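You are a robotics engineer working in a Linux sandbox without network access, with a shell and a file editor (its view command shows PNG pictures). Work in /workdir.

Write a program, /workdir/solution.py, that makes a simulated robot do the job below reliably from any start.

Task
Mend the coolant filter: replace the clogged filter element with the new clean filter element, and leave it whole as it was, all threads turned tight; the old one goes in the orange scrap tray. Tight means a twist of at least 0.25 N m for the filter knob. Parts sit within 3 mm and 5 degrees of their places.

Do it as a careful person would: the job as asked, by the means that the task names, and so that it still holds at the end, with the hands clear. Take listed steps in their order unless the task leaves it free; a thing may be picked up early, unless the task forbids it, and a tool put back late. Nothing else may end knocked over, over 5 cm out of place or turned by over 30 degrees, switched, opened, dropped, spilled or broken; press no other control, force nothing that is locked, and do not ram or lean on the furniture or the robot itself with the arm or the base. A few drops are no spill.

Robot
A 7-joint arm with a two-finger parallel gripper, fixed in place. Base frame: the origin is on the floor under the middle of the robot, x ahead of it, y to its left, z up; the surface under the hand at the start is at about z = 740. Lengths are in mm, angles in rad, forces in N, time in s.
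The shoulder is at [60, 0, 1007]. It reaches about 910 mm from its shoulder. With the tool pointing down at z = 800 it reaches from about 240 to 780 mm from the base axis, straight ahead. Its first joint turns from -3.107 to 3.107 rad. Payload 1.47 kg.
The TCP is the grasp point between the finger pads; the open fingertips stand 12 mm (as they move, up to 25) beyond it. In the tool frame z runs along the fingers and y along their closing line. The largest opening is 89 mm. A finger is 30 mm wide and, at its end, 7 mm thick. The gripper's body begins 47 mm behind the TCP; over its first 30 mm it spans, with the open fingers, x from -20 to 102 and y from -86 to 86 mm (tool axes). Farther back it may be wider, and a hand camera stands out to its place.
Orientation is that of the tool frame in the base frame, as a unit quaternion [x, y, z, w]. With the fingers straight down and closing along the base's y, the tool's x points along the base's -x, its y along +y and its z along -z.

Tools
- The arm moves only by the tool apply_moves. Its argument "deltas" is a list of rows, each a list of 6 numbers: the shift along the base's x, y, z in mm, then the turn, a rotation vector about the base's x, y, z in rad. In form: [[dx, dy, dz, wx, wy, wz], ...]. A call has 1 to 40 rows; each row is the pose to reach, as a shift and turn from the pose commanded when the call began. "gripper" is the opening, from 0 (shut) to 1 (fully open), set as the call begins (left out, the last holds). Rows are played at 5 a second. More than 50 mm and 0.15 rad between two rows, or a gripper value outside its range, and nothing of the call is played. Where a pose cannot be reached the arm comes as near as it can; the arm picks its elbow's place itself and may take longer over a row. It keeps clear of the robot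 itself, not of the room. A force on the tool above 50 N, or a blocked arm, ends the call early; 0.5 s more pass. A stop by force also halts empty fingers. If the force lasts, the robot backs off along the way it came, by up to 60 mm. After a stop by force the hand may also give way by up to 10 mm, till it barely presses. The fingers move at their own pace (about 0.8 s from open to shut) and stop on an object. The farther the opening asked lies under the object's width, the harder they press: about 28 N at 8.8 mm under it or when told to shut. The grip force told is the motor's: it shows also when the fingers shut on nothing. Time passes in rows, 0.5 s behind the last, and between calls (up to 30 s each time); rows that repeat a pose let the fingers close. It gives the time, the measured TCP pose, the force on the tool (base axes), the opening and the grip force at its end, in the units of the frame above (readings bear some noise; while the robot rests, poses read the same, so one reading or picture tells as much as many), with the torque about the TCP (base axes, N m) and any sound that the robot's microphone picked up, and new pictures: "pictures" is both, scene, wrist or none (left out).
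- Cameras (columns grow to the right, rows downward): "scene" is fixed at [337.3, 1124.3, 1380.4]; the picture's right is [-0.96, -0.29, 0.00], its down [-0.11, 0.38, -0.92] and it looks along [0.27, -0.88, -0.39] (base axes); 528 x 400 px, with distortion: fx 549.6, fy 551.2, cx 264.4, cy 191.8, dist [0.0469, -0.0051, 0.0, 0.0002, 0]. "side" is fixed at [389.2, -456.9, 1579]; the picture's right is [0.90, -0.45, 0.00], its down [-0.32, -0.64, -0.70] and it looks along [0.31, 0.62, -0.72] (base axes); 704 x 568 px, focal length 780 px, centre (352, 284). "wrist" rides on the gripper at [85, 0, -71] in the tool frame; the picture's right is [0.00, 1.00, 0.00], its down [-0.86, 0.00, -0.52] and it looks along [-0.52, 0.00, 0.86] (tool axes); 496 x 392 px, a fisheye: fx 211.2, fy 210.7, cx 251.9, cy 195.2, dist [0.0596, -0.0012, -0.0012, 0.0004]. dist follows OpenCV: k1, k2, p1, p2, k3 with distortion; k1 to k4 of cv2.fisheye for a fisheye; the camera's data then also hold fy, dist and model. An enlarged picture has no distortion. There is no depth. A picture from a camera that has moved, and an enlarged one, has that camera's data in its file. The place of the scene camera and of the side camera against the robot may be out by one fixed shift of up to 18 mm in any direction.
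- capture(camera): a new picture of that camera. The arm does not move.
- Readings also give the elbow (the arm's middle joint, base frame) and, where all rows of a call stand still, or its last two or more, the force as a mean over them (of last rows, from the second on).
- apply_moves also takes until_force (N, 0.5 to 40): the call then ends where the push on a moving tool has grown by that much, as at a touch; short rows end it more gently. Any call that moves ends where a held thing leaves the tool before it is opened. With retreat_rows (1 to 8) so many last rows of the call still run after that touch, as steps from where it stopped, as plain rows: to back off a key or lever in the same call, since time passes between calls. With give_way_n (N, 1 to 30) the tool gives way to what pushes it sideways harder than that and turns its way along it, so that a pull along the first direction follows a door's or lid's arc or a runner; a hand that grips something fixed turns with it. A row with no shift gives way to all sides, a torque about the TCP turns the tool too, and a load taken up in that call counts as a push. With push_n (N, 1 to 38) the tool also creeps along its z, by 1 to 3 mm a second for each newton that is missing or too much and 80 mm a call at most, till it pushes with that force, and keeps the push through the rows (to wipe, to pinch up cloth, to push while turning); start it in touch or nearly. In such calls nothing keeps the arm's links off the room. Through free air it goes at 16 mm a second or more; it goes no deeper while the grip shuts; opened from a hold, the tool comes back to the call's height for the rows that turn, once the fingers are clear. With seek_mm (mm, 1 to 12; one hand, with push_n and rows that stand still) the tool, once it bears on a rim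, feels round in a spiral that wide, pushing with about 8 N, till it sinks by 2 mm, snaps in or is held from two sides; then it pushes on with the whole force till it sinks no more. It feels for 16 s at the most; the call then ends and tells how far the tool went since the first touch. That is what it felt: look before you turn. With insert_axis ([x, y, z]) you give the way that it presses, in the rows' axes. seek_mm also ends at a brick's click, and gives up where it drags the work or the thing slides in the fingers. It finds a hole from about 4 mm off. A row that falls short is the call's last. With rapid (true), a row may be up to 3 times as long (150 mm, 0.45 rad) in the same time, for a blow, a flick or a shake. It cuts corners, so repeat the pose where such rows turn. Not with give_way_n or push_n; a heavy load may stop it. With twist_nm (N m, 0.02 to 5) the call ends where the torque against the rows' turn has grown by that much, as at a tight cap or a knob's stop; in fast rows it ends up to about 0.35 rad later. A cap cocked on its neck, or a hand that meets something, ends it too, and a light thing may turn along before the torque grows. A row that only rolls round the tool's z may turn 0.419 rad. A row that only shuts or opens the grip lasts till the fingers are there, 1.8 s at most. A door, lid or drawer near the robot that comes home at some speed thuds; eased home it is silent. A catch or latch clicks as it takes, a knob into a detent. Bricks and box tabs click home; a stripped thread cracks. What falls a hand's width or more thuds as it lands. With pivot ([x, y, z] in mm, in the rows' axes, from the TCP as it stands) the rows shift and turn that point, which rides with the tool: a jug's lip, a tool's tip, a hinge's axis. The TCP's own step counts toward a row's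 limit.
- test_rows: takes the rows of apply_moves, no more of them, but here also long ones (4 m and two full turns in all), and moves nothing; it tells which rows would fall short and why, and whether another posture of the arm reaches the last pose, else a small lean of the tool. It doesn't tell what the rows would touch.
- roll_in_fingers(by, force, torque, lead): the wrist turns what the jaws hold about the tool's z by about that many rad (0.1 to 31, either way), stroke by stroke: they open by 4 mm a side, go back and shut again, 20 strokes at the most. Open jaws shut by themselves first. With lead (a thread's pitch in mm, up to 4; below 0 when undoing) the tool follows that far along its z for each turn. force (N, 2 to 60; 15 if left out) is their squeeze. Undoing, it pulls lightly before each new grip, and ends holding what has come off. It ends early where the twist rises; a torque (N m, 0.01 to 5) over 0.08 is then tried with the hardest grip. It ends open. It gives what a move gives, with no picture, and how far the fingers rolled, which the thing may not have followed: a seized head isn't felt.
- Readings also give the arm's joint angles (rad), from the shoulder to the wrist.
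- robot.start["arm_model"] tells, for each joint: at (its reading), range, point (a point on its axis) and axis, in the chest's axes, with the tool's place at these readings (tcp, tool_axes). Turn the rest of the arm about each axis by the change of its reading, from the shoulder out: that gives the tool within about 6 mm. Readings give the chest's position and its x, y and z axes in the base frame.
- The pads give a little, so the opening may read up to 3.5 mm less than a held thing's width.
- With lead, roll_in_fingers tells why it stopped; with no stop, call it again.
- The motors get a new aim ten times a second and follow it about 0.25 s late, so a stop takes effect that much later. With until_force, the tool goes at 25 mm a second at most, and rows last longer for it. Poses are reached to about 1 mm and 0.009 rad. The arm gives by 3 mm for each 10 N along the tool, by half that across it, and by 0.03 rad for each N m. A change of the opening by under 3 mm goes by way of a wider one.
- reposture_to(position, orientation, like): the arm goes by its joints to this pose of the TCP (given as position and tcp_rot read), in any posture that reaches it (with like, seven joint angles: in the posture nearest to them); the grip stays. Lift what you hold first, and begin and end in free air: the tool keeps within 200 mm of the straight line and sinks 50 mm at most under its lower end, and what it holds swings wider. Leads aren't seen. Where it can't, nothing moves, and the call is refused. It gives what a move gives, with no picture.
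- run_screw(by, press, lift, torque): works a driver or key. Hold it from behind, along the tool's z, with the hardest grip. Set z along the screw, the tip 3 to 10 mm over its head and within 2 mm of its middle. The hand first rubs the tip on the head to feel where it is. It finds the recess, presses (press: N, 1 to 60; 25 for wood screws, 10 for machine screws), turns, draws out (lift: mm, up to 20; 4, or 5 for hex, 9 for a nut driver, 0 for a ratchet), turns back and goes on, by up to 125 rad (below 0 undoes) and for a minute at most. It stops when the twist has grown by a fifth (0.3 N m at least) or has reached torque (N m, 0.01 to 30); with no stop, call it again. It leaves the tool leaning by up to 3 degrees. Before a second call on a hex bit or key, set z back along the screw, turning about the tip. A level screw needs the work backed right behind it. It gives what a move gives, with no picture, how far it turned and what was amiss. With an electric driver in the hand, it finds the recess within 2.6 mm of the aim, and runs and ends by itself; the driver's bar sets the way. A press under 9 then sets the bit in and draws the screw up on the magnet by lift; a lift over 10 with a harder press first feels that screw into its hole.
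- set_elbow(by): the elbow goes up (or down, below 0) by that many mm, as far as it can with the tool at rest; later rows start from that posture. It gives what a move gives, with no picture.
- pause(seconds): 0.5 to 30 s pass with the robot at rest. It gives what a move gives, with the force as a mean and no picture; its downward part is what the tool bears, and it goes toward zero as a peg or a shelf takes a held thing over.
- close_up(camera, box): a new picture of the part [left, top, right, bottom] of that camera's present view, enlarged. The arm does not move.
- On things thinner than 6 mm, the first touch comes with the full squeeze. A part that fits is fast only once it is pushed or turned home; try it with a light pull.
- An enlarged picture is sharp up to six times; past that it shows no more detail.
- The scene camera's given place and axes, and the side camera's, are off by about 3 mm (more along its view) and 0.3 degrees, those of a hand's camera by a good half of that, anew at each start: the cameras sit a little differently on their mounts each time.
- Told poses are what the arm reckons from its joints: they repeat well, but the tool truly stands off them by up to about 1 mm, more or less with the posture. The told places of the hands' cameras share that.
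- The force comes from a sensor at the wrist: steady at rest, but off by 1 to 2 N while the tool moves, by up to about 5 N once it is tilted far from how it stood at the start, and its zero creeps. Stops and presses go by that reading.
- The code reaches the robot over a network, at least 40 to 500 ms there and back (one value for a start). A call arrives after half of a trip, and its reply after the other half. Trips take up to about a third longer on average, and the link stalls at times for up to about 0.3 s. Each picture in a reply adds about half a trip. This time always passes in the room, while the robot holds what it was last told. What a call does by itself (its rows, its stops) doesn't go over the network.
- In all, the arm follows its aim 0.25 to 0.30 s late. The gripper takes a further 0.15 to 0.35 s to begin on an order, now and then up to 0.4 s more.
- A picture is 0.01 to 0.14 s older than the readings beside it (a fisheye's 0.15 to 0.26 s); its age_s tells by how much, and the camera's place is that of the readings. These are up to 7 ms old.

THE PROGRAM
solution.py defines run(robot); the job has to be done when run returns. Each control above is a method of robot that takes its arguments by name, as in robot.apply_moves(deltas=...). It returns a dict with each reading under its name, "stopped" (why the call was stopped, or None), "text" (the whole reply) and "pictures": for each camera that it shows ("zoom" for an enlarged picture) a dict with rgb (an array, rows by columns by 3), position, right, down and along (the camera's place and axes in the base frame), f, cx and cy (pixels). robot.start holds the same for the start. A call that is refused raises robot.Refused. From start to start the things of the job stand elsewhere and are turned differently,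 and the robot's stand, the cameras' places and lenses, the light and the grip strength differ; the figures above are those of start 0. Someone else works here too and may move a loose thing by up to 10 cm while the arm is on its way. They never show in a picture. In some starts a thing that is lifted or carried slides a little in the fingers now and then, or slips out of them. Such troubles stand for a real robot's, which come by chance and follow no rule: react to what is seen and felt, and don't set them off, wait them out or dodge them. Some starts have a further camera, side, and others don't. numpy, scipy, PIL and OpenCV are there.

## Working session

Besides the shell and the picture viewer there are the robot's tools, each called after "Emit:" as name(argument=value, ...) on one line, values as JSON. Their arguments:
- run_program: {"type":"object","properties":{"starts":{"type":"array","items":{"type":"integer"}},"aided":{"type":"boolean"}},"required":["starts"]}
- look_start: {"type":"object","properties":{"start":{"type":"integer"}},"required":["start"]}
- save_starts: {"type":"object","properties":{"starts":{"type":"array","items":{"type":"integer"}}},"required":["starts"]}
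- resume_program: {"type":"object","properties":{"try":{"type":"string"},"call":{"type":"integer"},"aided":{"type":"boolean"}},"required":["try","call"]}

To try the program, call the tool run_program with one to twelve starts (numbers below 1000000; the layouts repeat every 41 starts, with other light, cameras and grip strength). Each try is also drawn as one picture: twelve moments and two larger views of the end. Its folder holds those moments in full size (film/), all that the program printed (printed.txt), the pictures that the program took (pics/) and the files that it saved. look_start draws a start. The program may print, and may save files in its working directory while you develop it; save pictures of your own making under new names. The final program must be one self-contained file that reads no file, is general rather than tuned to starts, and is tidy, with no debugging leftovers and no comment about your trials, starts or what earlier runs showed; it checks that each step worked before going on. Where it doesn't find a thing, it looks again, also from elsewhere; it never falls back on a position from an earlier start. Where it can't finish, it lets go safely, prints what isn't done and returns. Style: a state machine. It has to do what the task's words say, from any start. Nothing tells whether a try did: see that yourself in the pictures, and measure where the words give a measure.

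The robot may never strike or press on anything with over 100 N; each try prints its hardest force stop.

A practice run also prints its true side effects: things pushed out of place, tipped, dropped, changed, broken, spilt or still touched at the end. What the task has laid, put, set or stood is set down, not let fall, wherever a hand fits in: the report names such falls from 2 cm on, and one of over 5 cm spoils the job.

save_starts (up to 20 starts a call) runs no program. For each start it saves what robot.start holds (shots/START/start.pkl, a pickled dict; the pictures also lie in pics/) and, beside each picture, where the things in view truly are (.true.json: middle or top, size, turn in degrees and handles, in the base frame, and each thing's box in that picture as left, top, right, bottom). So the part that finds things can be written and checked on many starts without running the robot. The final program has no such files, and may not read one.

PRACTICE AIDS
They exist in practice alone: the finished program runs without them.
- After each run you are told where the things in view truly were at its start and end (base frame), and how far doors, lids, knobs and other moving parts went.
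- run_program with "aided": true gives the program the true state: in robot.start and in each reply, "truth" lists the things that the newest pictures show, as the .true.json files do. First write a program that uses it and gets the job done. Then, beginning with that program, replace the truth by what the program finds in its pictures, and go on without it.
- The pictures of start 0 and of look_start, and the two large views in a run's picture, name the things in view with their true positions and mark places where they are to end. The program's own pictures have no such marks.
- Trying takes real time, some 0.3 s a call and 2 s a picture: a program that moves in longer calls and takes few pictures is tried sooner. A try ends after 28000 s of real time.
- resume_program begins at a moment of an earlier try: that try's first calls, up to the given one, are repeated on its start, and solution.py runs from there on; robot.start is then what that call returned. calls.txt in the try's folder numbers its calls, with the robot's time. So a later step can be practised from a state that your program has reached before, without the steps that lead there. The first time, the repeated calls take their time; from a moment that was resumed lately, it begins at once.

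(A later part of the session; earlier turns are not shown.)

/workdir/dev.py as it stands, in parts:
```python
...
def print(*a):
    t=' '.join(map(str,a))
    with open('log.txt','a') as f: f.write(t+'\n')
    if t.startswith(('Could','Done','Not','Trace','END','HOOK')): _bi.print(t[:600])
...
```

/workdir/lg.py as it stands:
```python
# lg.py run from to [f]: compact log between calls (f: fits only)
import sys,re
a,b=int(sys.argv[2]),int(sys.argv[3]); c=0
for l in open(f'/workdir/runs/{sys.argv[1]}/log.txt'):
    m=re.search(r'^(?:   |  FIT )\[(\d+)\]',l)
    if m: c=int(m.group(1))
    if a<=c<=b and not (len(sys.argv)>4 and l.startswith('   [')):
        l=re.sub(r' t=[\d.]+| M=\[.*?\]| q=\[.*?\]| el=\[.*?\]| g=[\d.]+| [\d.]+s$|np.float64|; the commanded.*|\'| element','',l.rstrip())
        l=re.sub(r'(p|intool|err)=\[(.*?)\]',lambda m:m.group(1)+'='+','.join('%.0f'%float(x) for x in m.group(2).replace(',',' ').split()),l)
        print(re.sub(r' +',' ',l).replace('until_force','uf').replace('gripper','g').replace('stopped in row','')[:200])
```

```bash
cd /workdir && python3 lg.py 017_start14 198 375 f | grep -v TRAY | awk 'NR<=14 || NR%3==0' | cut -c1-170; grep -E "^\s+\[(37[0-9]|38[0-5])\]" runs/017_start14/log.txt | sed 's/F=.*q=\[/q=[/' | cut -c1-260
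```

```text
 FIT [198] bowl n=1 p=681,80,817 ax=[-0. 0. 1.] tilt=0.1 sup=0.91 col=0.82 intool=-0,-0,91 lean=-0.0 err=1,-1,0 ttilt=0
== START_KNOB call=198
 FIT [202] knob n=8 p=477,408,755 ax=[ 0. -0.01 -1. ] tilt=179.3 sup=0.80 col=0.41 intool=-6,-1,75 lean=-125.3 err=-0,-2,0 ttilt=180
 FIT [205] knob n=8 p=477,408,756 ax=[ 0. -0.01 -1. ] tilt=179.5 sup=0.97 col=0.33 intool=-5,-0,15 lean=-125.5 err=0,-2,1 ttilt=180
 FIT [209] knob n=24 p=477,408,909 ax=[-0. -0.01 -1. ] tilt=179.7 sup=0.95 col=0.28 intool=-5,-0,15 lean=-125.7 err=-0,-2,1 ttilt=180
 FIT [214] knob n=24 p=401,340,796 ax=[-0.77 -0.64 0.01] tilt=89.6 sup=0.92 col=0.31 intool=-4,-0,15 lean=-125.2 err=1,1,1 ttilt=90
 FIT [220] knob n=8 p=400,342,758 ax=[-0.76 -0.65 -0. ] tilt=90.1 sup=0.71 col=0.43 intool=-3,-2,75 lean=-125.3 err=2,2,2 ttilt=90
 FIT [224] knob n=8 p=398,340,757 ax=[-0.76 -0.65 0.02] tilt=89.1 sup=0.78 col=0.75 intool=2,-1,78 lean=-59.1 err=0,0,1 ttilt=90
 FIT [227] knob n=8 p=398,340,757 ax=[-0.77 -0.64 0.01] tilt=89.4 sup=0.81 col=0.83 intool=4,0,19 lean=-59.4 err=0,-0,1 ttilt=90
 FIT [231] knob n=24 p=398,340,909 ax=[-0.76 -0.65 0.01] tilt=89.5 sup=0.67 col=0.83 intool=4,-0,19 lean=-59.5 err=0,1,1 ttilt=90
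 FIT [231] knob n=124 p=398,340,909 ax=[-0.76 -0.65 0.01] tilt=89.5 sup=0.67 col=0.83 intool=4,-0,19 lean=-59.5 err=0,1,1 ttilt=90
 FIT [236] knob n=24 p=420,360,797 ax=[-0.77 -0.64 -0. ] tilt=90.1 sup=0.65 col=0.82 intool=4,-0,19 lean=-59.5 err=0,-0,2 ttilt=91
 FIT [236] knob n=124 p=420,360,797 ax=[-0.77 -0.64 -0. ] tilt=90.1 sup=0.65 col=0.82 intool=4,-0,19 lean=-59.5 err=0,-0,2 ttilt=91
 FIT [242] knob n=8 p=421,360,757 ax=[-0.77 -0.64 0.01] tilt=89.2 sup=0.76 col=0.75 intool=5,0,79 lean=-58.5 err=0,-0,1 ttilt=90
 FIT [244] knob n=8 p=421,359,757 ax=[-0.77 -0.64 0.02] tilt=88.8 sup=0.78 col=0.76 intool=3,-1,79 lean=-58.6 err=-0,-1,1 ttilt=90
 FIT [255] knob n=24 p=420,360,797 ax=[-0.77 -0.64 -0. ] tilt=90.0 sup=0.67 col=0.81 intool=5,-0,19 lean=-59.5 err=0,1,2 ttilt=90
 FIT [263] knob n=8 p=421,360,757 ax=[-0.77 -0.64 0.02] tilt=88.9 sup=0.76 col=0.76 intool=3,-1,79 lean=-58.8 err=-0,0,1 ttilt=90
 FIT [270] knob n=124 p=421,360,910 ax=[-0.77 -0.64 0.01] tilt=89.7 sup=0.68 col=0.83 intool=4,-0,18 lean=-59.7 err=-0,1,2 ttilt=90
 FIT [280] knob n=8 p=421,360,758 ax=[-0.76 -0.65 0.01] tilt=89.2 sup=0.77 col=0.78 intool=4,-0,77 lean=-58.7 err=-0,-0,2 ttilt=90
 FIT [289] knob n=24 p=420,359,909 ax=[-0.76 -0.65 0. ] tilt=89.8 sup=0.68 col=0.84 intool=4,-0,19 lean=-59.8 err=0,0,1 ttilt=90
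 FIT [293] knob n=124 p=420,360,797 ax=[-0.77 -0.64 0.01] tilt=89.7 sup=0.68 col=0.83 intool=4,-0,19 lean=-59.4 err=0,-0,2 ttilt=90
 FIT [304] knob n=8 p=421,360,757 ax=[-0.76 -0.64 0.02] tilt=89.0 sup=0.79 col=0.84 intool=4,-0,19 lean=-58.9 err=-0,0,1 ttilt=90
 FIT [312] knob n=24 p=420,360,797 ax=[-0.77 -0.64 0. ] tilt=89.9 sup=0.65 col=0.82 intool=4,-0,19 lean=-59.4 err=-1,-0,2 ttilt=90
Could not start the knob on its thread: cannot get a straight grip on the knob
 FIT [322] knob n=8 p=421,360,757 ax=[-0.76 -0.65 0.02] tilt=89.0 sup=0.77 col=0.75 intool=4,-1,78 lean=-58.8 err=-0,-0,1 ttilt=90
 FIT [333] knob n=24 p=420,359,796 ax=[-0.77 -0.64 0.04] tilt=87.7 sup=0.65 col=0.81 intool=3,0,19 lean=-56.8 err=-1,-1,1 ttilt=91
 FIT [341] knob n=8 p=421,361,756 ax=[-0.76 -0.65 -0.01] tilt=90.6 sup=0.70 col=0.73 intool=1,-0,80 lean=-50.7 err=0,-0,-0 ttilt=90
 FIT [348] knob n=124 p=421,361,910 ax=[-0.77 -0.64 0.02] tilt=88.6 sup=0.66 col=0.75 intool=2,-0,19 lean=-48.7 err=0,-0,2 ttilt=89
 FIT [359] knob n=8 p=446,364,752 ax=[-0.77 -0.64 0.03] tilt=88.0 sup=0.42 col=0.86 intool=2,1,89 lean=-42.5 err=-1,-1,-2 ttilt=70
 FIT [370] knob n=8 p=447,365,755 ax=[-0.72 -0.6 0.35] tilt=69.7 sup=0.76 col=0.74 intool=1,-1,20 lean=-29.5 err=-0,0,1 ttilt=70
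Could not start the knob on its thread: the arm fell short of a pose
   [371] t=817.5 2 {'gripper': 0.28} p=[436.3, 355.9, 770.6] q=[-0.0, 0.8, 1.0, 2.4, 0.8, -0.8, -1.0] el=[292.0, 42.0, 1189.0] q7=-0.988
   [372] t=819.3 6 {'until_force': 18} p=[436.3, 355.7, 780.5] q=[-0.0, 0.8, 1.0, 2.4, 0.8, -0.8, -1.0] el=[287.0, 38.0, 1196.0] q7=-1.011
   [373] t=821.8 9  p=[436.8, 356.2, 923.9] q=[-0.2, 0.2, 1.2, 2.2, 1.9, -0.4, -1.9] el=[157.0, 31.0, 1287.0] q7=-1.859
   [375] t=829.6 18  p=[431.4, 357.8, 989.2] q=[-0.0, 1.3, 1.9, 1.6, 1.6, -1.7, -3.1] el=[333.0, 47.0, 1115.0] q7=-3.058 out of reach, approached as far as the arm can: row 9 (row 9: joint 6, 7 at its end (1 is at the shoulder); short by 5.0 mm and 0.07 rad)
   [376] t=830.8 3  p=[431.4, 357.9, 989.7] q=[-0.0, 1.2, 1.9, 1.6, 1.6, -1.7, -3.1] el=[333.0, 47.0, 1115.0] q7=-3.056
   [377] t=832.8 6 {'until_force': 18} p=[430.0, 357.8, 999.0] q=[-0.0, 1.2, 1.9, 1.6, 1.6, -1.7, -3.1] el=[331.0, 49.0, 1120.0] q7=-3.063
   [378] t=833.9 2  p=[431.5, 357.9, 989.4] q=[-0.0, 1.2, 1.9, 1.6, 1.6, -1.6, -3.1] el=[333.0, 46.0, 1116.0] q7=-3.056
   [380] t=840.2 11  p=[430.5, 356.9, 990.4] q=[-0.0, 1.2, 1.9, 1.6, 1.6, -1.6, -3.1] el=[333.0, 46.0, 1117.0] q7=-3.054 out of reach, approached as far as the arm can: row 2 (row 2: joint 6, 7 at its end (1 is at the shoulder); short by 8.0 mm and 0.122 rad)
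   [381] t=841.4 3  p=[430.6, 356.9, 990.4] q=[-0.0, 1.2, 1.9, 1.6, 1.6, -1.6, -3.1] el=[333.0, 46.0, 1117.0] q7=-3.054
   [382] t=843.4 6 {'until_force': 18} p=[429.1, 356.8, 999.4] q=[-0.0, 1.2, 1.9, 1.6, 1.6, -1.7, -3.1] el=[331.0, 47.0, 1121.0] q7=-3.061
   [383] t=844.4 2  p=[430.3, 356.9, 989.6] q=[-0.0, 1.2, 1.9, 1.6, 1.6, -1.6, -3.1] el=[333.0, 45.0, 1118.0] q7=-3.061
   [385] t=851.0 11  p=[429.1, 355.8, 990.6] q=[-0.0, 1.2, 1.9, 1.6, 1.6, -1.6, -3.1] el=[332.0, 45.0, 1118.0] q7=-3.063 out of reach, approached as far as the arm can: row 2 (row 2: joint 6, 7 at its end (1 is at the shoulder); short by 8.0 mm and 0.105 rad)
```

```bash
cd /workdir && n=$(grep -n "found no way" runs/017_start59/log.txt | head -1 | cut -d: -f1); sed -n "$((n-32)),$((n))p" runs/017_start59/log.txt | sed 's/F=.*q=\[/q=[/' | cut -c1-200; n=$(grep -n "found no way" runs/017_start41/log.txt | head -1 | cut -d: -f1); sed -n "$((n-16)),$((n))p" runs/017_start41/log.txt | sed 's/F=.*q=\[/q=[/' | cut -c1-200; grep -h -B1 reposture runs/01[67]*/log.txt | grep -o " q=\[[^]]*\]" | paste - - | head -40
```

```text
   [259] t=633.5 20  p=[537.1, -158.3, 1056.6] q=[-2.6, -0.1, 2.2, 1.7, 0.1, 1.4, -1.8] el=[140.0, -1.0, 1294.0] q7=-1.796
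Traceback (most recent call last):
  File "solution.py", line 1582, in w
    try: r=f(self)
           ~^^^^^^
  File "solution.py", line 1382, in fit_bowl
    self.fit(self.bowl, [SEAT_Z + ELEMENT.height, SEAT_Z + 13, SEAT_Z + 6, SEAT_Z])
    ~~~~~~~~^^^^^^^^^^^^^^^^^^^^^^^^^^^^^^^^^^^^^^^^^^^^^^^^^^^^^^^^^^^^^^^^^^^^^^^
  File "solution.py", line 1520, in fit
    self.hold_squarely(part)
    ~~~~~~~~~~~~~~~~~~^^^^^^
  File "solution.py", line 1511, in hold_squarely
    hand.set_aside(540 * unit(at_height(self.arm.pose.p, 0)))
    ~~~~~~~~~~~~~~^^^^^^^^^^^^^^^^^^^^^^^^^^^^^^^^^^^^^^^^^^^
  File "solution.py", line 1179, in set_aside
    self.travel(self.overhead(self.placing(R, place, BENCH_Z)))
    ~~~~~~~~~~~^^^^^^^^^^^^^^^^^^^^^^^^^^^^^^^^^^^^^^^^^^^^^^^^
  File "solution.py", line 921, in travel
    arm.unwind()
    ~~~~~~~~~~^^
  File "solution.py", line 788, in unwind
    self.take_over(self.robot.reposture_to(position=self.pose.p.tolist(), like=like,
                   ~~~~~~~~~~~~~~~~~~~~~~~^^^^^^^^^^^^^^^^^^^^^^^^^^^^^^^^^^^^^^^^^^
  File "solution.py", line 1544, in f
    r=getattr(s.r,name)(**k); s.n+=1
Refused: it found no way there; nothing moved
    ~~~~~~~~~~~^^^^^^^^^^^^^^^^^^^^^^^^^^^^^^^^^^^^^^^^^^^^^^^^
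  File "solution.py", line 921, in travel
    arm.unwind()
    ~~~~~~~~~~^^
  File "solution.py", line 788, in unwind
    self.take_over(self.robot.reposture_to(position=self.pose.p.tolist(), like=like,
                   ~~~~~~~~~~~~~~~~~~~~~~~^^^^^^^^^^^^^^^^^^^^^^^^^^^^^^^^^^^^^^^^^^
                                           orientation=Rotation.from_matrix(self.pose.R).as_quat().tolist()))
                                           ^^^^^^^^^^^^^^^^^^^^^^^^^^^^^^^^^^^^^^^^^^^^^^^^^^^^^^^^^^^^^^^^^
  File "solution.py", line 1544, in f
    r=getattr(s.r,name)(**k); s.n+=1
           ~~~~~~~~~~~~^^
Refused: it found no way there; nothing moved
 q=[-2.6, -0.4, 2.4, 1.4, 0.3, 1.5, -1.7]	 q=[-0.0, 0.3, 0.0, 1.4, -0.0, 1.4, -1.6]
 q=[-2.0, -1.2, 1.1, 1.6, 1.1, 2.0, 1.7]	 q=[0.2, 0.1, -0.1, 1.7, 0.0, 1.4, 2.4]
 q=[-1.3, 0.4, 1.5, 1.7, -0.4, 1.4, 1.1]	 q=[0.0, 0.1, -0.1, 1.7, 0.0, 1.4, 0.8]
 q=[-0.1, 0.1, -0.3, 1.7, 0.0, 1.4, -1.7]	 q=[-0.3, 0.1, -0.0, 1.7, 0.0, 1.4, -1.7]
 q=[0.4, 0.1, -0.5, 1.7, 0.0, 1.4, -1.6]	 q=[0.0, 0.1, -0.0, 1.7, -0.0, 1.4, -1.6]
 q=[-0.3, 0.1, 0.7, 1.7, -0.1, 1.4, 0.1]	 q=[0.3, 0.1, 0.1, 1.7, -0.0, 1.4, 0.0]
 q=[-1.8, -0.4, 1.7, 1.7, 0.4, 1.4, 2.1]	 q=[-0.0, 0.1, 0.1, 1.7, -0.0, 1.4, 2.4]
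 q=[-0.3, 0.1, 0.4, 1.7, -0.0, 1.4, -1.6]	 q=[-0.1, 0.1, 0.2, 1.7, -0.0, 1.4, -1.6]
 q=[-0.6, 0.1, 0.6, 1.7, -0.0, 1.4, -1.4]	 q=[-0.3, 0.1, 0.2, 1.7, -0.0, 1.4, -1.4]
 q=[-1.3, 0.1, 0.7, 1.7, -0.1, 1.4, -1.6]	 q=[-0.8, 0.1, 0.2, 1.7, -0.0, 1.4, -1.6]
 q=[-0.9, 0.2, 1.3, 1.7, -0.2, 1.4, -2.2]	 q=[0.1, 0.1, 0.1, 1.7, -0.0, 1.4, -2.4]
 q=[-2.1, -1.2, 1.1, 1.6, 1.1, 2.0, 1.7]	 q=[-0.2, 0.1, 0.2, 1.7, -0.0, 1.4, 2.4]
 q=[-1.0, 0.1, 1.0, 1.7, -0.1, 1.4, -2.3]	 q=[-0.0, 0.1, 0.0, 1.7, -0.0, 1.4, -2.4]
```

```bash
cd /workdir && grep -n "reposture\|^ *25[89]\|^ *26[01]" runs/017_start59/calls.txt | head -8 | cut -c1-300; grep -h reposture runs/01[67]*/log.txt | grep -o " w=[0-9.]*" | tr '\n' ' '; cat > solution.py <<'E'
import numpy as np, time
def run(robot):
    s=robot.start; p=np.array(s['position']); o=s['tcp_rot']; q=s['joint angles']
    print(p,o,q,s['width'])
    def t(name,**k):
        try:
            r=getattr(robot,name)(**k); print(name,k,'->',r['text'].replace('\n',' | ')[:500]); return r
        except robot.Refused as e: print(name,k,'REFUSED',e)
    az=float(np.arctan2(p[1],p[0]-60))
    t('test_rows',deltas=[[0,0,0,0,0,0],[400,0,-300,0,0,0]])
    t('test_rows',deltas=[[0,0,-250,0,-0.8,0]])
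    t('reposture_to',position=p.tolist(),orientation=o,like=[az,0.2,0,q[3],0,1.3,-1.8])
    t('reposture_to',position=p.tolist(),orientation=o,like=[-1.5,0.0,1.2,q[3],0,1.3,-1.8])
    t('reposture_to',position=(p+[0,0,60]).tolist(),orientation=o,like=[az,0.2,0,q[3],0,1.3,-1.8])
    t('reposture_to',position=(p+[80,0,0]).tolist(),orientation=o,like=[az,0.2,0,q[3],0,1.3,-1.8])
    t('set_elbow',by=100)
    t('reposture_to',position=(p+[80,0,0]).tolist(),orientation=o,like=[az,0.2,0,q[3],0,1.3,-1.8])
E
```

```text
12:12 24.2 s reposture_to
24:24 46.9 s reposture_to
258:258 627.9 s close_up
259:259 633.5 s apply_moves
260:260 634.9 s apply_moves
261:261 636.8 s apply_moves
 w=88.8  w=88.8  w=88.8  w=43.7  w=60.5  w=88.8  w=88.8  w=78.0  w=55.4  w=55.2  w=88.9  w=88.8  w=88.8 
```

Emit:
resume_program(try="017_start59", call=259)

```text
start 59: the program ran to its end; ended at 636 s after 8 calls; force stops 0; side effects: cf bowl is still touched; picture: runs/018_start59/film.png
truly, at the start (base frame, mm): clean filter element middle [485.0, -239.0, 775.0], turned 54.0 degrees; filter bowl middle [630.0, -20.0, 817.0], turned -90.0 degrees; filter knob middle [629.0, -20.0, 873.0], turned -90.0 degrees; orange scrap tray top [498.0, 225.0, 744.0], turned -107.0 degrees
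truly, at the end (base frame, mm): clean filter element middle [629.0, -20.0, 811.0], turned 76.0 degrees; filter bowl middle [539.0, -149.0, 1030.0], turned -24.0 degrees; filter knob middle [483.0, -20.0, 755.0], turned 77.0 degrees; clogged filter element middle [497.0, 229.0, 779.0], turned -76.0 degrees; orange scrap tray top [498.0, 225.0, 744.0], turned -107.0 degrees; filter leaflet middle [881.0, -139.0, 873.0], turned -80.0 degrees
[ 537.1 -158.6 1056.3] [0.766, 0.643, 0.002, -0.002] [-2.606, -0.127, 2.222, 1.688, 0.108, 1.379, -1.796] 54.5
test_rows {'deltas': [[0, 0, 0, 0, 0, 0], [400, 0, -300, 0, 0, 0]]} -> would fall short: row 2 (row 2: joint 1 at its end (1 is at the shoulder); short by 242.0 mm and 0.0 rad; no clear posture reaches the last pose from here)
test_rows {'deltas': [[0, 0, -250, 0, -0.8, 0]]} -> every row is in reach
reposture_to {'position': [537.1, -158.6, 1056.3], 'orientation': [0.766, 0.643, 0.002, -0.002], 'like': [-0.3209328930907196, 0.2, 0, 1.688, 0, 1.3, -1.8]} REFUSED it found no way there; nothing moved
reposture_to {'position': [537.1, -158.6, 1056.3], 'orientation': [0.766, 0.643, 0.002, -0.002], 'like': [-1.5, 0.0, 1.2, 1.688, 0, 1.3, -1.8]} REFUSED it found no way there; nothing moved
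reposture_to {'position': [537.1, -158.6, 1116.3], 'orientation': [0.766, 0.643, 0.002, -0.002], 'like': [-0.3209328930907196, 0.2, 0, 1.688, 0, 1.3, -1.8]} REFUSED it found no way there; nothing moved
reposture_to {'position': [617.1, -158.6, 1056.3], 'orientation': [0.766, 0.643, 0.002, -0.002], 'like': [-0.3209328930907196, 0.2, 0, 1.688, 0, 1.3, -1.8]} REFUSED it found no way there; nothing moved
set_elbow {'by': 100} -> time: 635.2 | position: [537.2, -158.8, 1057.0] | tcp_rot: [0.767, 0.642, 0.001, -0.001] | force: [0.0, 0.3, -1.5] | moment: [-0.06, 0.0, 0.01] | width: 54.5 | grasp_force: 28.4 | joint angles: [-2.606, -0.127, 2.222, 1.686, 0.108, 1.381, -1.796] | elbow: [141.2, -0.9, 1293.9] | out of reach, approached as far as the arm can: row 1 | chest position: [0.1, 0.2, 1006.9] | chest axes: [[1.0, 0.0, 0.0], [0.0, 1.0, 0.0], [0.0, 0.0, 1.0]]
reposture_to {'position': [617.1, -158.6, 1056.3], 'orientation': [0.766, 0.643, 0.002, -0.002], 'like': [-0.3209328930907196, 0.2, 0, 1.688, 0, 1.3, -1.8]} REFUSED it found no way there; nothing moved
```

```bash
cd /workdir && python3 lg.py 017_start41 528 575 | cut -c1-170; python3 lg.py 017_start15 230 330 f | grep -v TRAY | cut -c1-150 | head -40
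```

```text
 [528] 8 {uf: 3} p=525,-20,771 F=[-1.7, -0.3, 1.0] w=42.5 q7=-2.159  4: TOUCH
 [529] 2 {g: 0.74} p=525,-20,771 F=[-1.7, -0.3, 0.5] w=65.5 q7=-2.159
 [530] 7 p=495,-20,822 F=[-1.8, -0.1, 0.7] w=65.5 q7=-1.702
 FIT [531] clean n=1 p=538,-17,751 ax=[-1.07 -0.01 0. ] tilt=90.0 sup=0.81 col=0.97 intool=2,-2,83 lean=-59.9 err=0,2,-10 ttilt=90
 [532] 6 p=494,-20,924 F=[-1.9, 0.0, 0.3] w=65.5 q7=-0.387
 [533] 5 {g: (0.74)} p=509,-18,923 F=[-1.4, -0.2, -0.2] w=65.5 q7=-0.232
 [534] 6 {g: (0.74)} p=508,-18,826 F=[-1.3, 0.1, 0.0] w=65.5 q7=-0.051
 FIT [535] clean n=1 p=536,-17,752 ax=[-1.07 -0.01 -0.01] tilt=90.5 sup=0.80 col=0.98 intool=1,1,79 lean=-70.5 err=-2,2,-9 ttilt=90
 [536] 2 p=511,-17,812 F=[-1.3, -0.2, -0.1] w=65.5 q7=0.063
 [537] 12 {uf: 6} p=528,-17,770 F=[-1.1, 0.2, -0.1] w=65.5 q7=0.265
 FIT [538] clean n=1 p=535,-17,755 ax=[-1.07 0. 0. ] tilt=89.8 sup=0.75 col=0.95 intool=2,1,17 lean=-69.7 err=-3,2,-6 ttilt=90
 [539] 2 p=525,-17,770 F=[-1.2, 0.1, 0.0] w=65.5 q7=0.265
 [540] 2 {g: 0.34} p=525,-17,770 F=[-1.3, 0.1, 0.0] w=42.5 q7=0.264
 [541] 6 {uf: 18} p=525,-17,780 F=[-1.3, 0.0, -0.3] w=42.5 q7=0.241
 [542] 9 p=525,-18,923 F=[-1.7, -0.2, -0.2] w=42.5 q7=-0.216
 FIT [543] clean n=3 p=535,-17,908 ax=[-1.07 -0.01 0.01] tilt=89.7 sup=0.70 col=0.98 intool=4,0,18 lean=-69.7 err=-3,0,-6 ttilt=90
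 [544] 2 p=529,-20,925 F=[-1.2, 0.2, -0.2] w=42.5 q7=-0.215
 [546] 8 p=528,-19,820 F=[-1.2, -0.4, -0.4] w=42.5 q7=0.106
 FIT [547] clean n=3 p=540,-20,801 ax=[-1.22 -0.01 0.01] tilt=89.6 sup=0.62 col=0.82 intool=5,1,24 lean=-69.2 err=-1,-1,-10 ttilt=90
 FIT [547] clean n=31 p=539,-20,802 ax=[-1.22 -0.01 0.06] tilt=87.3 sup=0.57 col=0.82 intool=5,1,22 lean=-67.0 err=-2,-1,-9 ttilt=90
 [548] 8 {uf: 5} p=514,-19,806 F=[-0.9, -0.4, 0.0] w=42.5 q7=0.164
 [549] 14 {uf: 3} p=514,-20,788 F=[-1.4, 0.1, 0.0] w=42.5 q7=0.33
 FIT [550] clean n=3 p=542,-19,748 ax=[-2.71 -0.06 0.19] tilt=86.0 sup=0.18 col=0.86 intool=29,0,80 lean=-65.4 err=15,0,-31 ttilt=89
 FIT [550] clean n=31 p=545,-19,741 ax=[-1.82 0.01 1.69] tilt=47.0 sup=0.26 col=0.92 intool=31,0,93 lean=-31.6 err=18,0,-38 ttilt=89
Could not fit the clean: the clean did not come to rest where it should
== RECOVER call=550
 [551] 3 p=514,-20,788 F=[-1.7, 0.1, -0.2] w=42.5 q7=0.33
 [552] 6 {uf: 18} p=513,-19,798 F=[-1.8, 0.1, -0.4] w=42.5 q7=0.318
 [553] 10 p=514,-19,958 F=[-1.2, -0.3, -0.6] w=42.5 q7=-0.494
 FIT [554] clean n=3 p=548,-19,917 ax=[-2.71 -0.04 0.19] tilt=85.9 sup=0.18 col=0.81 intool=40,0,86 lean=-65.2 err=22,0,-32 ttilt=89
 FIT [554] clean n=31 p=552,-18,914 ax=[-2.05 -0. 1.51] tilt=53.6 sup=0.28 col=0.88 intool=45,0,92 lean=-37.6 err=26,1,-35 ttilt=89
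== FIT_ELEMENT call=554
 [555] 8 p=496,-131,958 F=[-1.3, -0.1, -0.2] w=42.5 q7=-0.323
 [556] 2 p=496,-130,958 F=[-1.5, -0.2, -0.1] w=42.5 q7=-0.318
 [558] 8 p=495,-130,840 F=[-1.1, 0.3, -0.4] w=42.5 q7=-0.033
 FIT [559] clean n=3 p=527,-141,795 ax=[-2.58 0.84 0.15] tilt=86.8 sup=0.18 col=0.87 intool=36,1,92 lean=-66.0 err=20,-7,-36 ttilt=89
 FIT [559] clean n=31 p=556,-151,786 ax=[-1.92 0.72 1.5 ] tilt=53.9 sup=0.33 col=0.73 intool=87,0,127 lean=-37.9 err=49,-17,-45 ttilt=89
 [560] 10 {uf: 5} p=496,-130,806 F=[-1.2, -0.3, -0.3] w=42.5 q7=-0.424
 [561] 14 {uf: 3} p=496,-130,788 F=[-1.3, -0.4, -0.6] w=42.5 q7=-0.778
 FIT [562] clean n=3 p=531,-142,743 ax=[-2.59 0.83 0.04] tilt=89.2 sup=0.22 col=0.86 intool=43,1,95 lean=-68.1 err=23,-8,-37 ttilt=89
 FIT [562] clean n=31 p=536,-144,725 ax=[-1.68 0.63 1.71] tilt=46.4 sup=0.32 col=0.96 intool=43,1,125 lean=-31.1 err=28,-10,-55 ttilt=89
Could not fit the clean: the clean did not come to rest where it should
== RECOVER call=562
 [563] 3 p=495,-130,788 F=[-1.5, 0.0, -0.3] w=42.5 q7=-0.78
 [564] 6 {uf: 18} p=495,-130,798 F=[-1.4, 0.3, 0.1] w=42.5 q7=-0.723
 [565] 10 p=496,-130,958 F=[-1.4, -0.4, -0.6] w=42.5 q7=-0.431
 FIT [566] clean n=3 p=531,-142,916 ax=[-2.57 0.89 0.18] tilt=86.2 sup=0.19 col=0.94 intool=45,0,90 lean=-65.6 err=23,-7,-33 ttilt=89
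 FIT [566] clean n=31 p=552,-151,943 ax=[-1.96 0.71 1.45] tilt=55.1 sup=0.23 col=0.94 intool=102,2,64 lean=-39.1 err=44,-16,-6 ttilt=89
== FIT_ELEMENT call=566
 [567] 8 p=535,-231,958 F=[-1.9, -0.6, -0.5] w=42.5 q7=-0.309
 [568] 2 p=535,-230,958 F=[-1.5, -0.2, 0.0] w=42.5 q7=-0.293
 [570] 8 p=536,-230,840 F=[-1.7, 0.0, -0.2] w=42.5 q7=0.29
 FIT [571] clean n=3 p=567,-241,798 ax=[-2.57 0.87 0.16] tilt=86.7 sup=0.17 col=0.92 intool=37,0,87 lean=-66.0 err=19,-7,-33 ttilt=89
 FIT [571] clean n=31 p=564,-241,773 ax=[-1.6 0.62 1.79] tilt=43.8 sup=0.29 col=0.94 intool=17,1,123 lean=-28.5 err=16,-7,-58 ttilt=89
 [572] 10 {uf: 5} p=536,-230,806 F=[-1.9, 0.0, -0.5] w=42.5 q7=0.398
 [573] 14 {uf: 3} p=535,-230,788 F=[-1.5, -0.2, 0.1] w=42.5 q7=0.447
 FIT [574] clean n=3 p=565,-241,743 ax=[-2.58 0.85 0.14] tilt=87.0 sup=0.22 col=0.91 intool=31,1,90 lean=-66.3 err=17,-6,-37 ttilt=89
 FIT [574] clean n=31 p=571,-243,723 ax=[-1.97 0.72 1.48] tilt=54.8 sup=0.30 col=0.93 intool=32,1,124 lean=-38.9 err=23,-8,-57 ttilt=89
Could not fit the clean: the clean did not come to rest where it should
== RECOVER call=574
 [575] 3 p=535,-230,788 F=[-1.6, 0.0, 0.0] w=42.5 q7=0.447
== START_KNOB call=230
 FIT [234] knob n=66 p=573,-77,757 ax=[ 0.64 -0.72 0.29] tilt=73.0 sup=0.60 col=0.78 intool=-109,126,389 lean=93.7 err=2,-1,-0 ttilt=90
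 FIT [234] knob n=424 p=573,-78,749 ax=[ 0.62 -0.77 -0.16] tilt=99.5 sup=0.67 col=0.85 intool=-113,126,396 lean=138.0 err=2,-2,-8 ttilt=90
 FIT [235] knob n=66 p=767,-129,756 ax=[ 0.82 -0.24 0.51] tilt=59.2 sup=0.50 col=0.73 intool=53,196,487 lean=88.4 err=196,-53,-1 ttilt=90
 FIT [235] knob n=424 p=755,-115,786 ax=[ 0.42 0.9 -0.1 ] tilt=95.6 sup=0.57 col=0.61 intool=59,180,456 lean=132.0 err=184,-39,29 ttilt=90
 FIT [236] knob n=66 p=609,185,759 ax=[-0. 0.95 0.31] tilt=71.8 sup=0.42 col=0.62 intool=-56,-132,418 lean=46.9 err=38,261,2 ttilt=90
 FIT [236] knob n=424 p=582,157,838 ax=[ 0.98 -0.01 0.19] tilt=78.9 sup=0.57 col=0.80 intool=-41,-107,336 lean=109.9 err=11,233,81 ttilt=90
 FIT [237] knob n=66 p=605,75,756 ax=[-0.88 -0.2 0.43] tilt=64.8 sup=0.45 col=0.71 intool=-70,-23,414 lean=-33.6 err=34,151,-1 ttilt=90
 FIT [237] knob n=424 p=582,70,839 ax=[0.98 0.01 0.21] tilt=78.0 sup=0.61 col=0.69 intool=-47,-20,330 lean=109.0 err=11,146,82 ttilt=90
 FIT [238] knob n=66 p=460,233,754 ax=[ 0.92 -0.19 0.34] tilt=69.8 sup=0.55 col=0.82 intool=-182,-194,349 lean=100.0 err=-111,309,-3 ttilt=90
 FIT [238] knob n=424 p=458,233,766 ax=[ 0.14 -0.64 -0.75] tilt=138.9 sup=0.56 col=0.75 intool=-178,-194,337 lean=-154.9 err=-114,309,9 ttilt=90
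 FIT [239] knob n=66 p=658,72,747 ax=[ 0.94 -0. 0.34] tilt=69.9 sup=0.58 col=0.71 intool=-29,-15,448 lean=100.9 err=87,148,-10 ttilt=90
 FIT [239] knob n=424 p=658,99,758 ax=[-0.23 0.95 0.22] tilt=77.3 sup=0.44 col=0.80 intool=-21,-42,440 lean=-1.1 err=87,175,1 ttilt=90
 FIT [243] knob n=66 p=572,-76,749 ax=[ 0.65 -0.71 0.29] tilt=73.3 sup=0.49 col=0.80 intool=-190,-74,245 lean=101.6 err=1,-0,-8 ttilt=90
 FIT [243] knob n=424 p=572,-78,761 ax=[ 0.63 -0.77 0.1 ] tilt=84.0 sup=0.57 col=0.70 intool=-184,-73,234 lean=113.6 err=1,-2,4 ttilt=90
 FIT [244] knob n=66 p=768,-98,758 ax=[ 0.93 -0.26 0.25] tilt=75.2 sup=0.38 col=0.64 intool=-19,-110,337 lean=106.1 err=197,-22,1 ttilt=90
 FIT [244] knob n=424 p=764,-94,776 ax=[ 0.93 -0.26 0.26] tilt=75.2 sup=0.53 col=0.64 intool=-14,-114,319 lean=106.1 err=193,-18,19 ttilt=90
 FIT [245] knob n=66 p=652,60,761 ax=[0.02 0.93 0.38] tilt=67.8 sup=0.52 col=0.73 intool=-153,-228,254 lean=-3.0 err=81,136,4 ttilt=90
 FIT [245] knob n=424 p=655,63,758 ax=[-0.01 0.88 0.47] tilt=62.1 sup=0.54 col=0.76 intool=-152,-232,258 lean=1.3 err=84,139,1 ttilt=90
 FIT [246] knob n=66 p=639,17,873 ax=[-0.01 -0.01 1. ] tilt=0.6 sup=0.46 col=0.64 intool=-95,-183,158 lean=30.6 err=68,93,116 ttilt=90
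 FIT [246] knob n=424 p=605,84,759 ax=[-0.95 0.28 -0.14] tilt=98.1 sup=0.46 col=0.86 intool=-198,-238,229 lean=-67.2 err=34,160,2 ttilt=90
 FIT [247] knob n=66 p=891,-172,758 ax=[0.03 0.95 0.31] tilt=72.2 sup=0.35 col=0.16 intool=100,-76,408 lean=-8.7 err=320,-96,1 ttilt=90
 FIT [247] knob n=424 p=872,-169,774 ax=[0.09 0.99 0.1 ] tilt=84.1 sup=0.40 col=0.17 intool=92,-74,385 lean=-32.9 err=301,-93,17 ttilt=90
 FIT [248] knob n=66 p=663,-480,753 ax=[ 0.03 -0.86 0.5 ] tilt=59.9 sup=0.30 col=0.64 intool=-12,285,346 lean=60.3 err=92,-404,-4 ttilt=90
 FIT [248] knob n=424 p=675,-476,757 ax=[-0.03 0.81 -0.58] tilt=125.7 sup=0.31 col=0.52 intool=-1,278,348 lean=-124.9 err=104,-400,-0 ttilt=90
 FIT [252] knob n=66 p=770,-140,755 ax=[-0.87 -0.37 0.33] tilt=71.0 sup=0.47 col=0.80 intool=-151,427,260 lean=-40.1 err=199,-64,-2 ttilt=90
 FIT [252] knob n=424 p=765,-134,760 ax=[-0.83 0.23 -0.5 ] tilt=120.2 sup=0.51 col=0.80 intool=-151,419,255 lean=-96.4 err=194,-58,3 ttilt=90
 FIT [253] knob n=66 p=658,185,755 ax=[0.91 0.26 0.33] tilt=70.5 sup=0.38 col=0.82 intool=-121,85,279 lean=101.2 err=87,261,-2 ttilt=90
 FIT [253] knob n=424 p=655,184,771 ax=[ 0.99 0.02 -0.13] tilt=97.3 sup=0.51 col=0.77 intool=-116,85,263 lean=128.9 err=84,260,14 ttilt=90
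 FIT [254] knob n=66 p=574,-80,756 ax=[ 0.74 -0.63 0.25] tilt=75.6 sup=0.24 col=0.78 intool=-282,290,181 lean=89.3 err=3,-4,-1 ttilt=90
 FIT [254] knob n=424 p=575,-77,756 ax=[ 0.75 -0.64 0.13] tilt=82.7 sup=0.24 col=0.85 intool=-280,287,182 lean=103.7 err=4,-1,-1 ttilt=90
 FIT [255] knob n=66 p=605,187,762 ax=[-0.94 0.02 0.34] tilt=70.3 sup=0.36 col=0.74 intool=-159,61,248 lean=-37.4 err=34,263,5 ttilt=90
 FIT [255] knob n=424 p=607,189,784 ax=[-1. 0.05 -0.04] tilt=92.3 sup=0.47 col=0.72 intool=-145,60,231 lean=-61.7 err=36,265,27 ttilt=90
 FIT [256] knob n=66 p=811,-486,753 ax=[ 0.05 -0.05 1. ] tilt=4.0 sup=0.57 col=0.01 intool=-246,758,205 lean=32.6 err=240,-410,-4 ttilt=90
 FIT [256] knob n=424 p=778,-455,762 ax=[-0.98 -0.18 -0.02] tilt=91.2 sup=0.43 col=0.31 intool=-256,716,189 lean=-60.3 err=207,-379,5 ttilt=90
 FIT [257] knob n=66 p=471,240,756 ax=[ 0.49 -0.82 0.3 ] tilt=72.6 sup=0.38 col=0.85 intool=-247,-44,203 lean=48.7 err=-100,316,-1 ttilt=90
 FIT [257] knob n=424 p=465,247,757 ax=[-0.25 -0.6 -0.76] tilt=139.7 sup=0.49 col=0.82 intool=-249,-53,201 lean=-116.9 err=-106,323,-0 ttilt=90
 FIT [261] knob n=66 p=570,-79,761 ax=[ 0.46 -0.84 0.29] tilt=73.0 sup=0.48 col=0.77 intool=-59,-203,357 lean=101.7 err=-1,-3,4 ttilt=90
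 FIT [261] knob n=424 p=563,-82,777 ax=[ 0.58 -0.79 0.18] tilt=79.7 sup=0.71 col=0.67 intool=-55,-196,340 lean=109.9 err=-8,-6,20 ttilt=90
 FIT [264] knob n=8 p=573,-79,768 ax=[ 0.58 -0.79 0.18] tilt=79.6 sup=0.40 col=0.78 intool=-6,11,82 lean=-39.6 err=2,-3,11 ttilt=90
```

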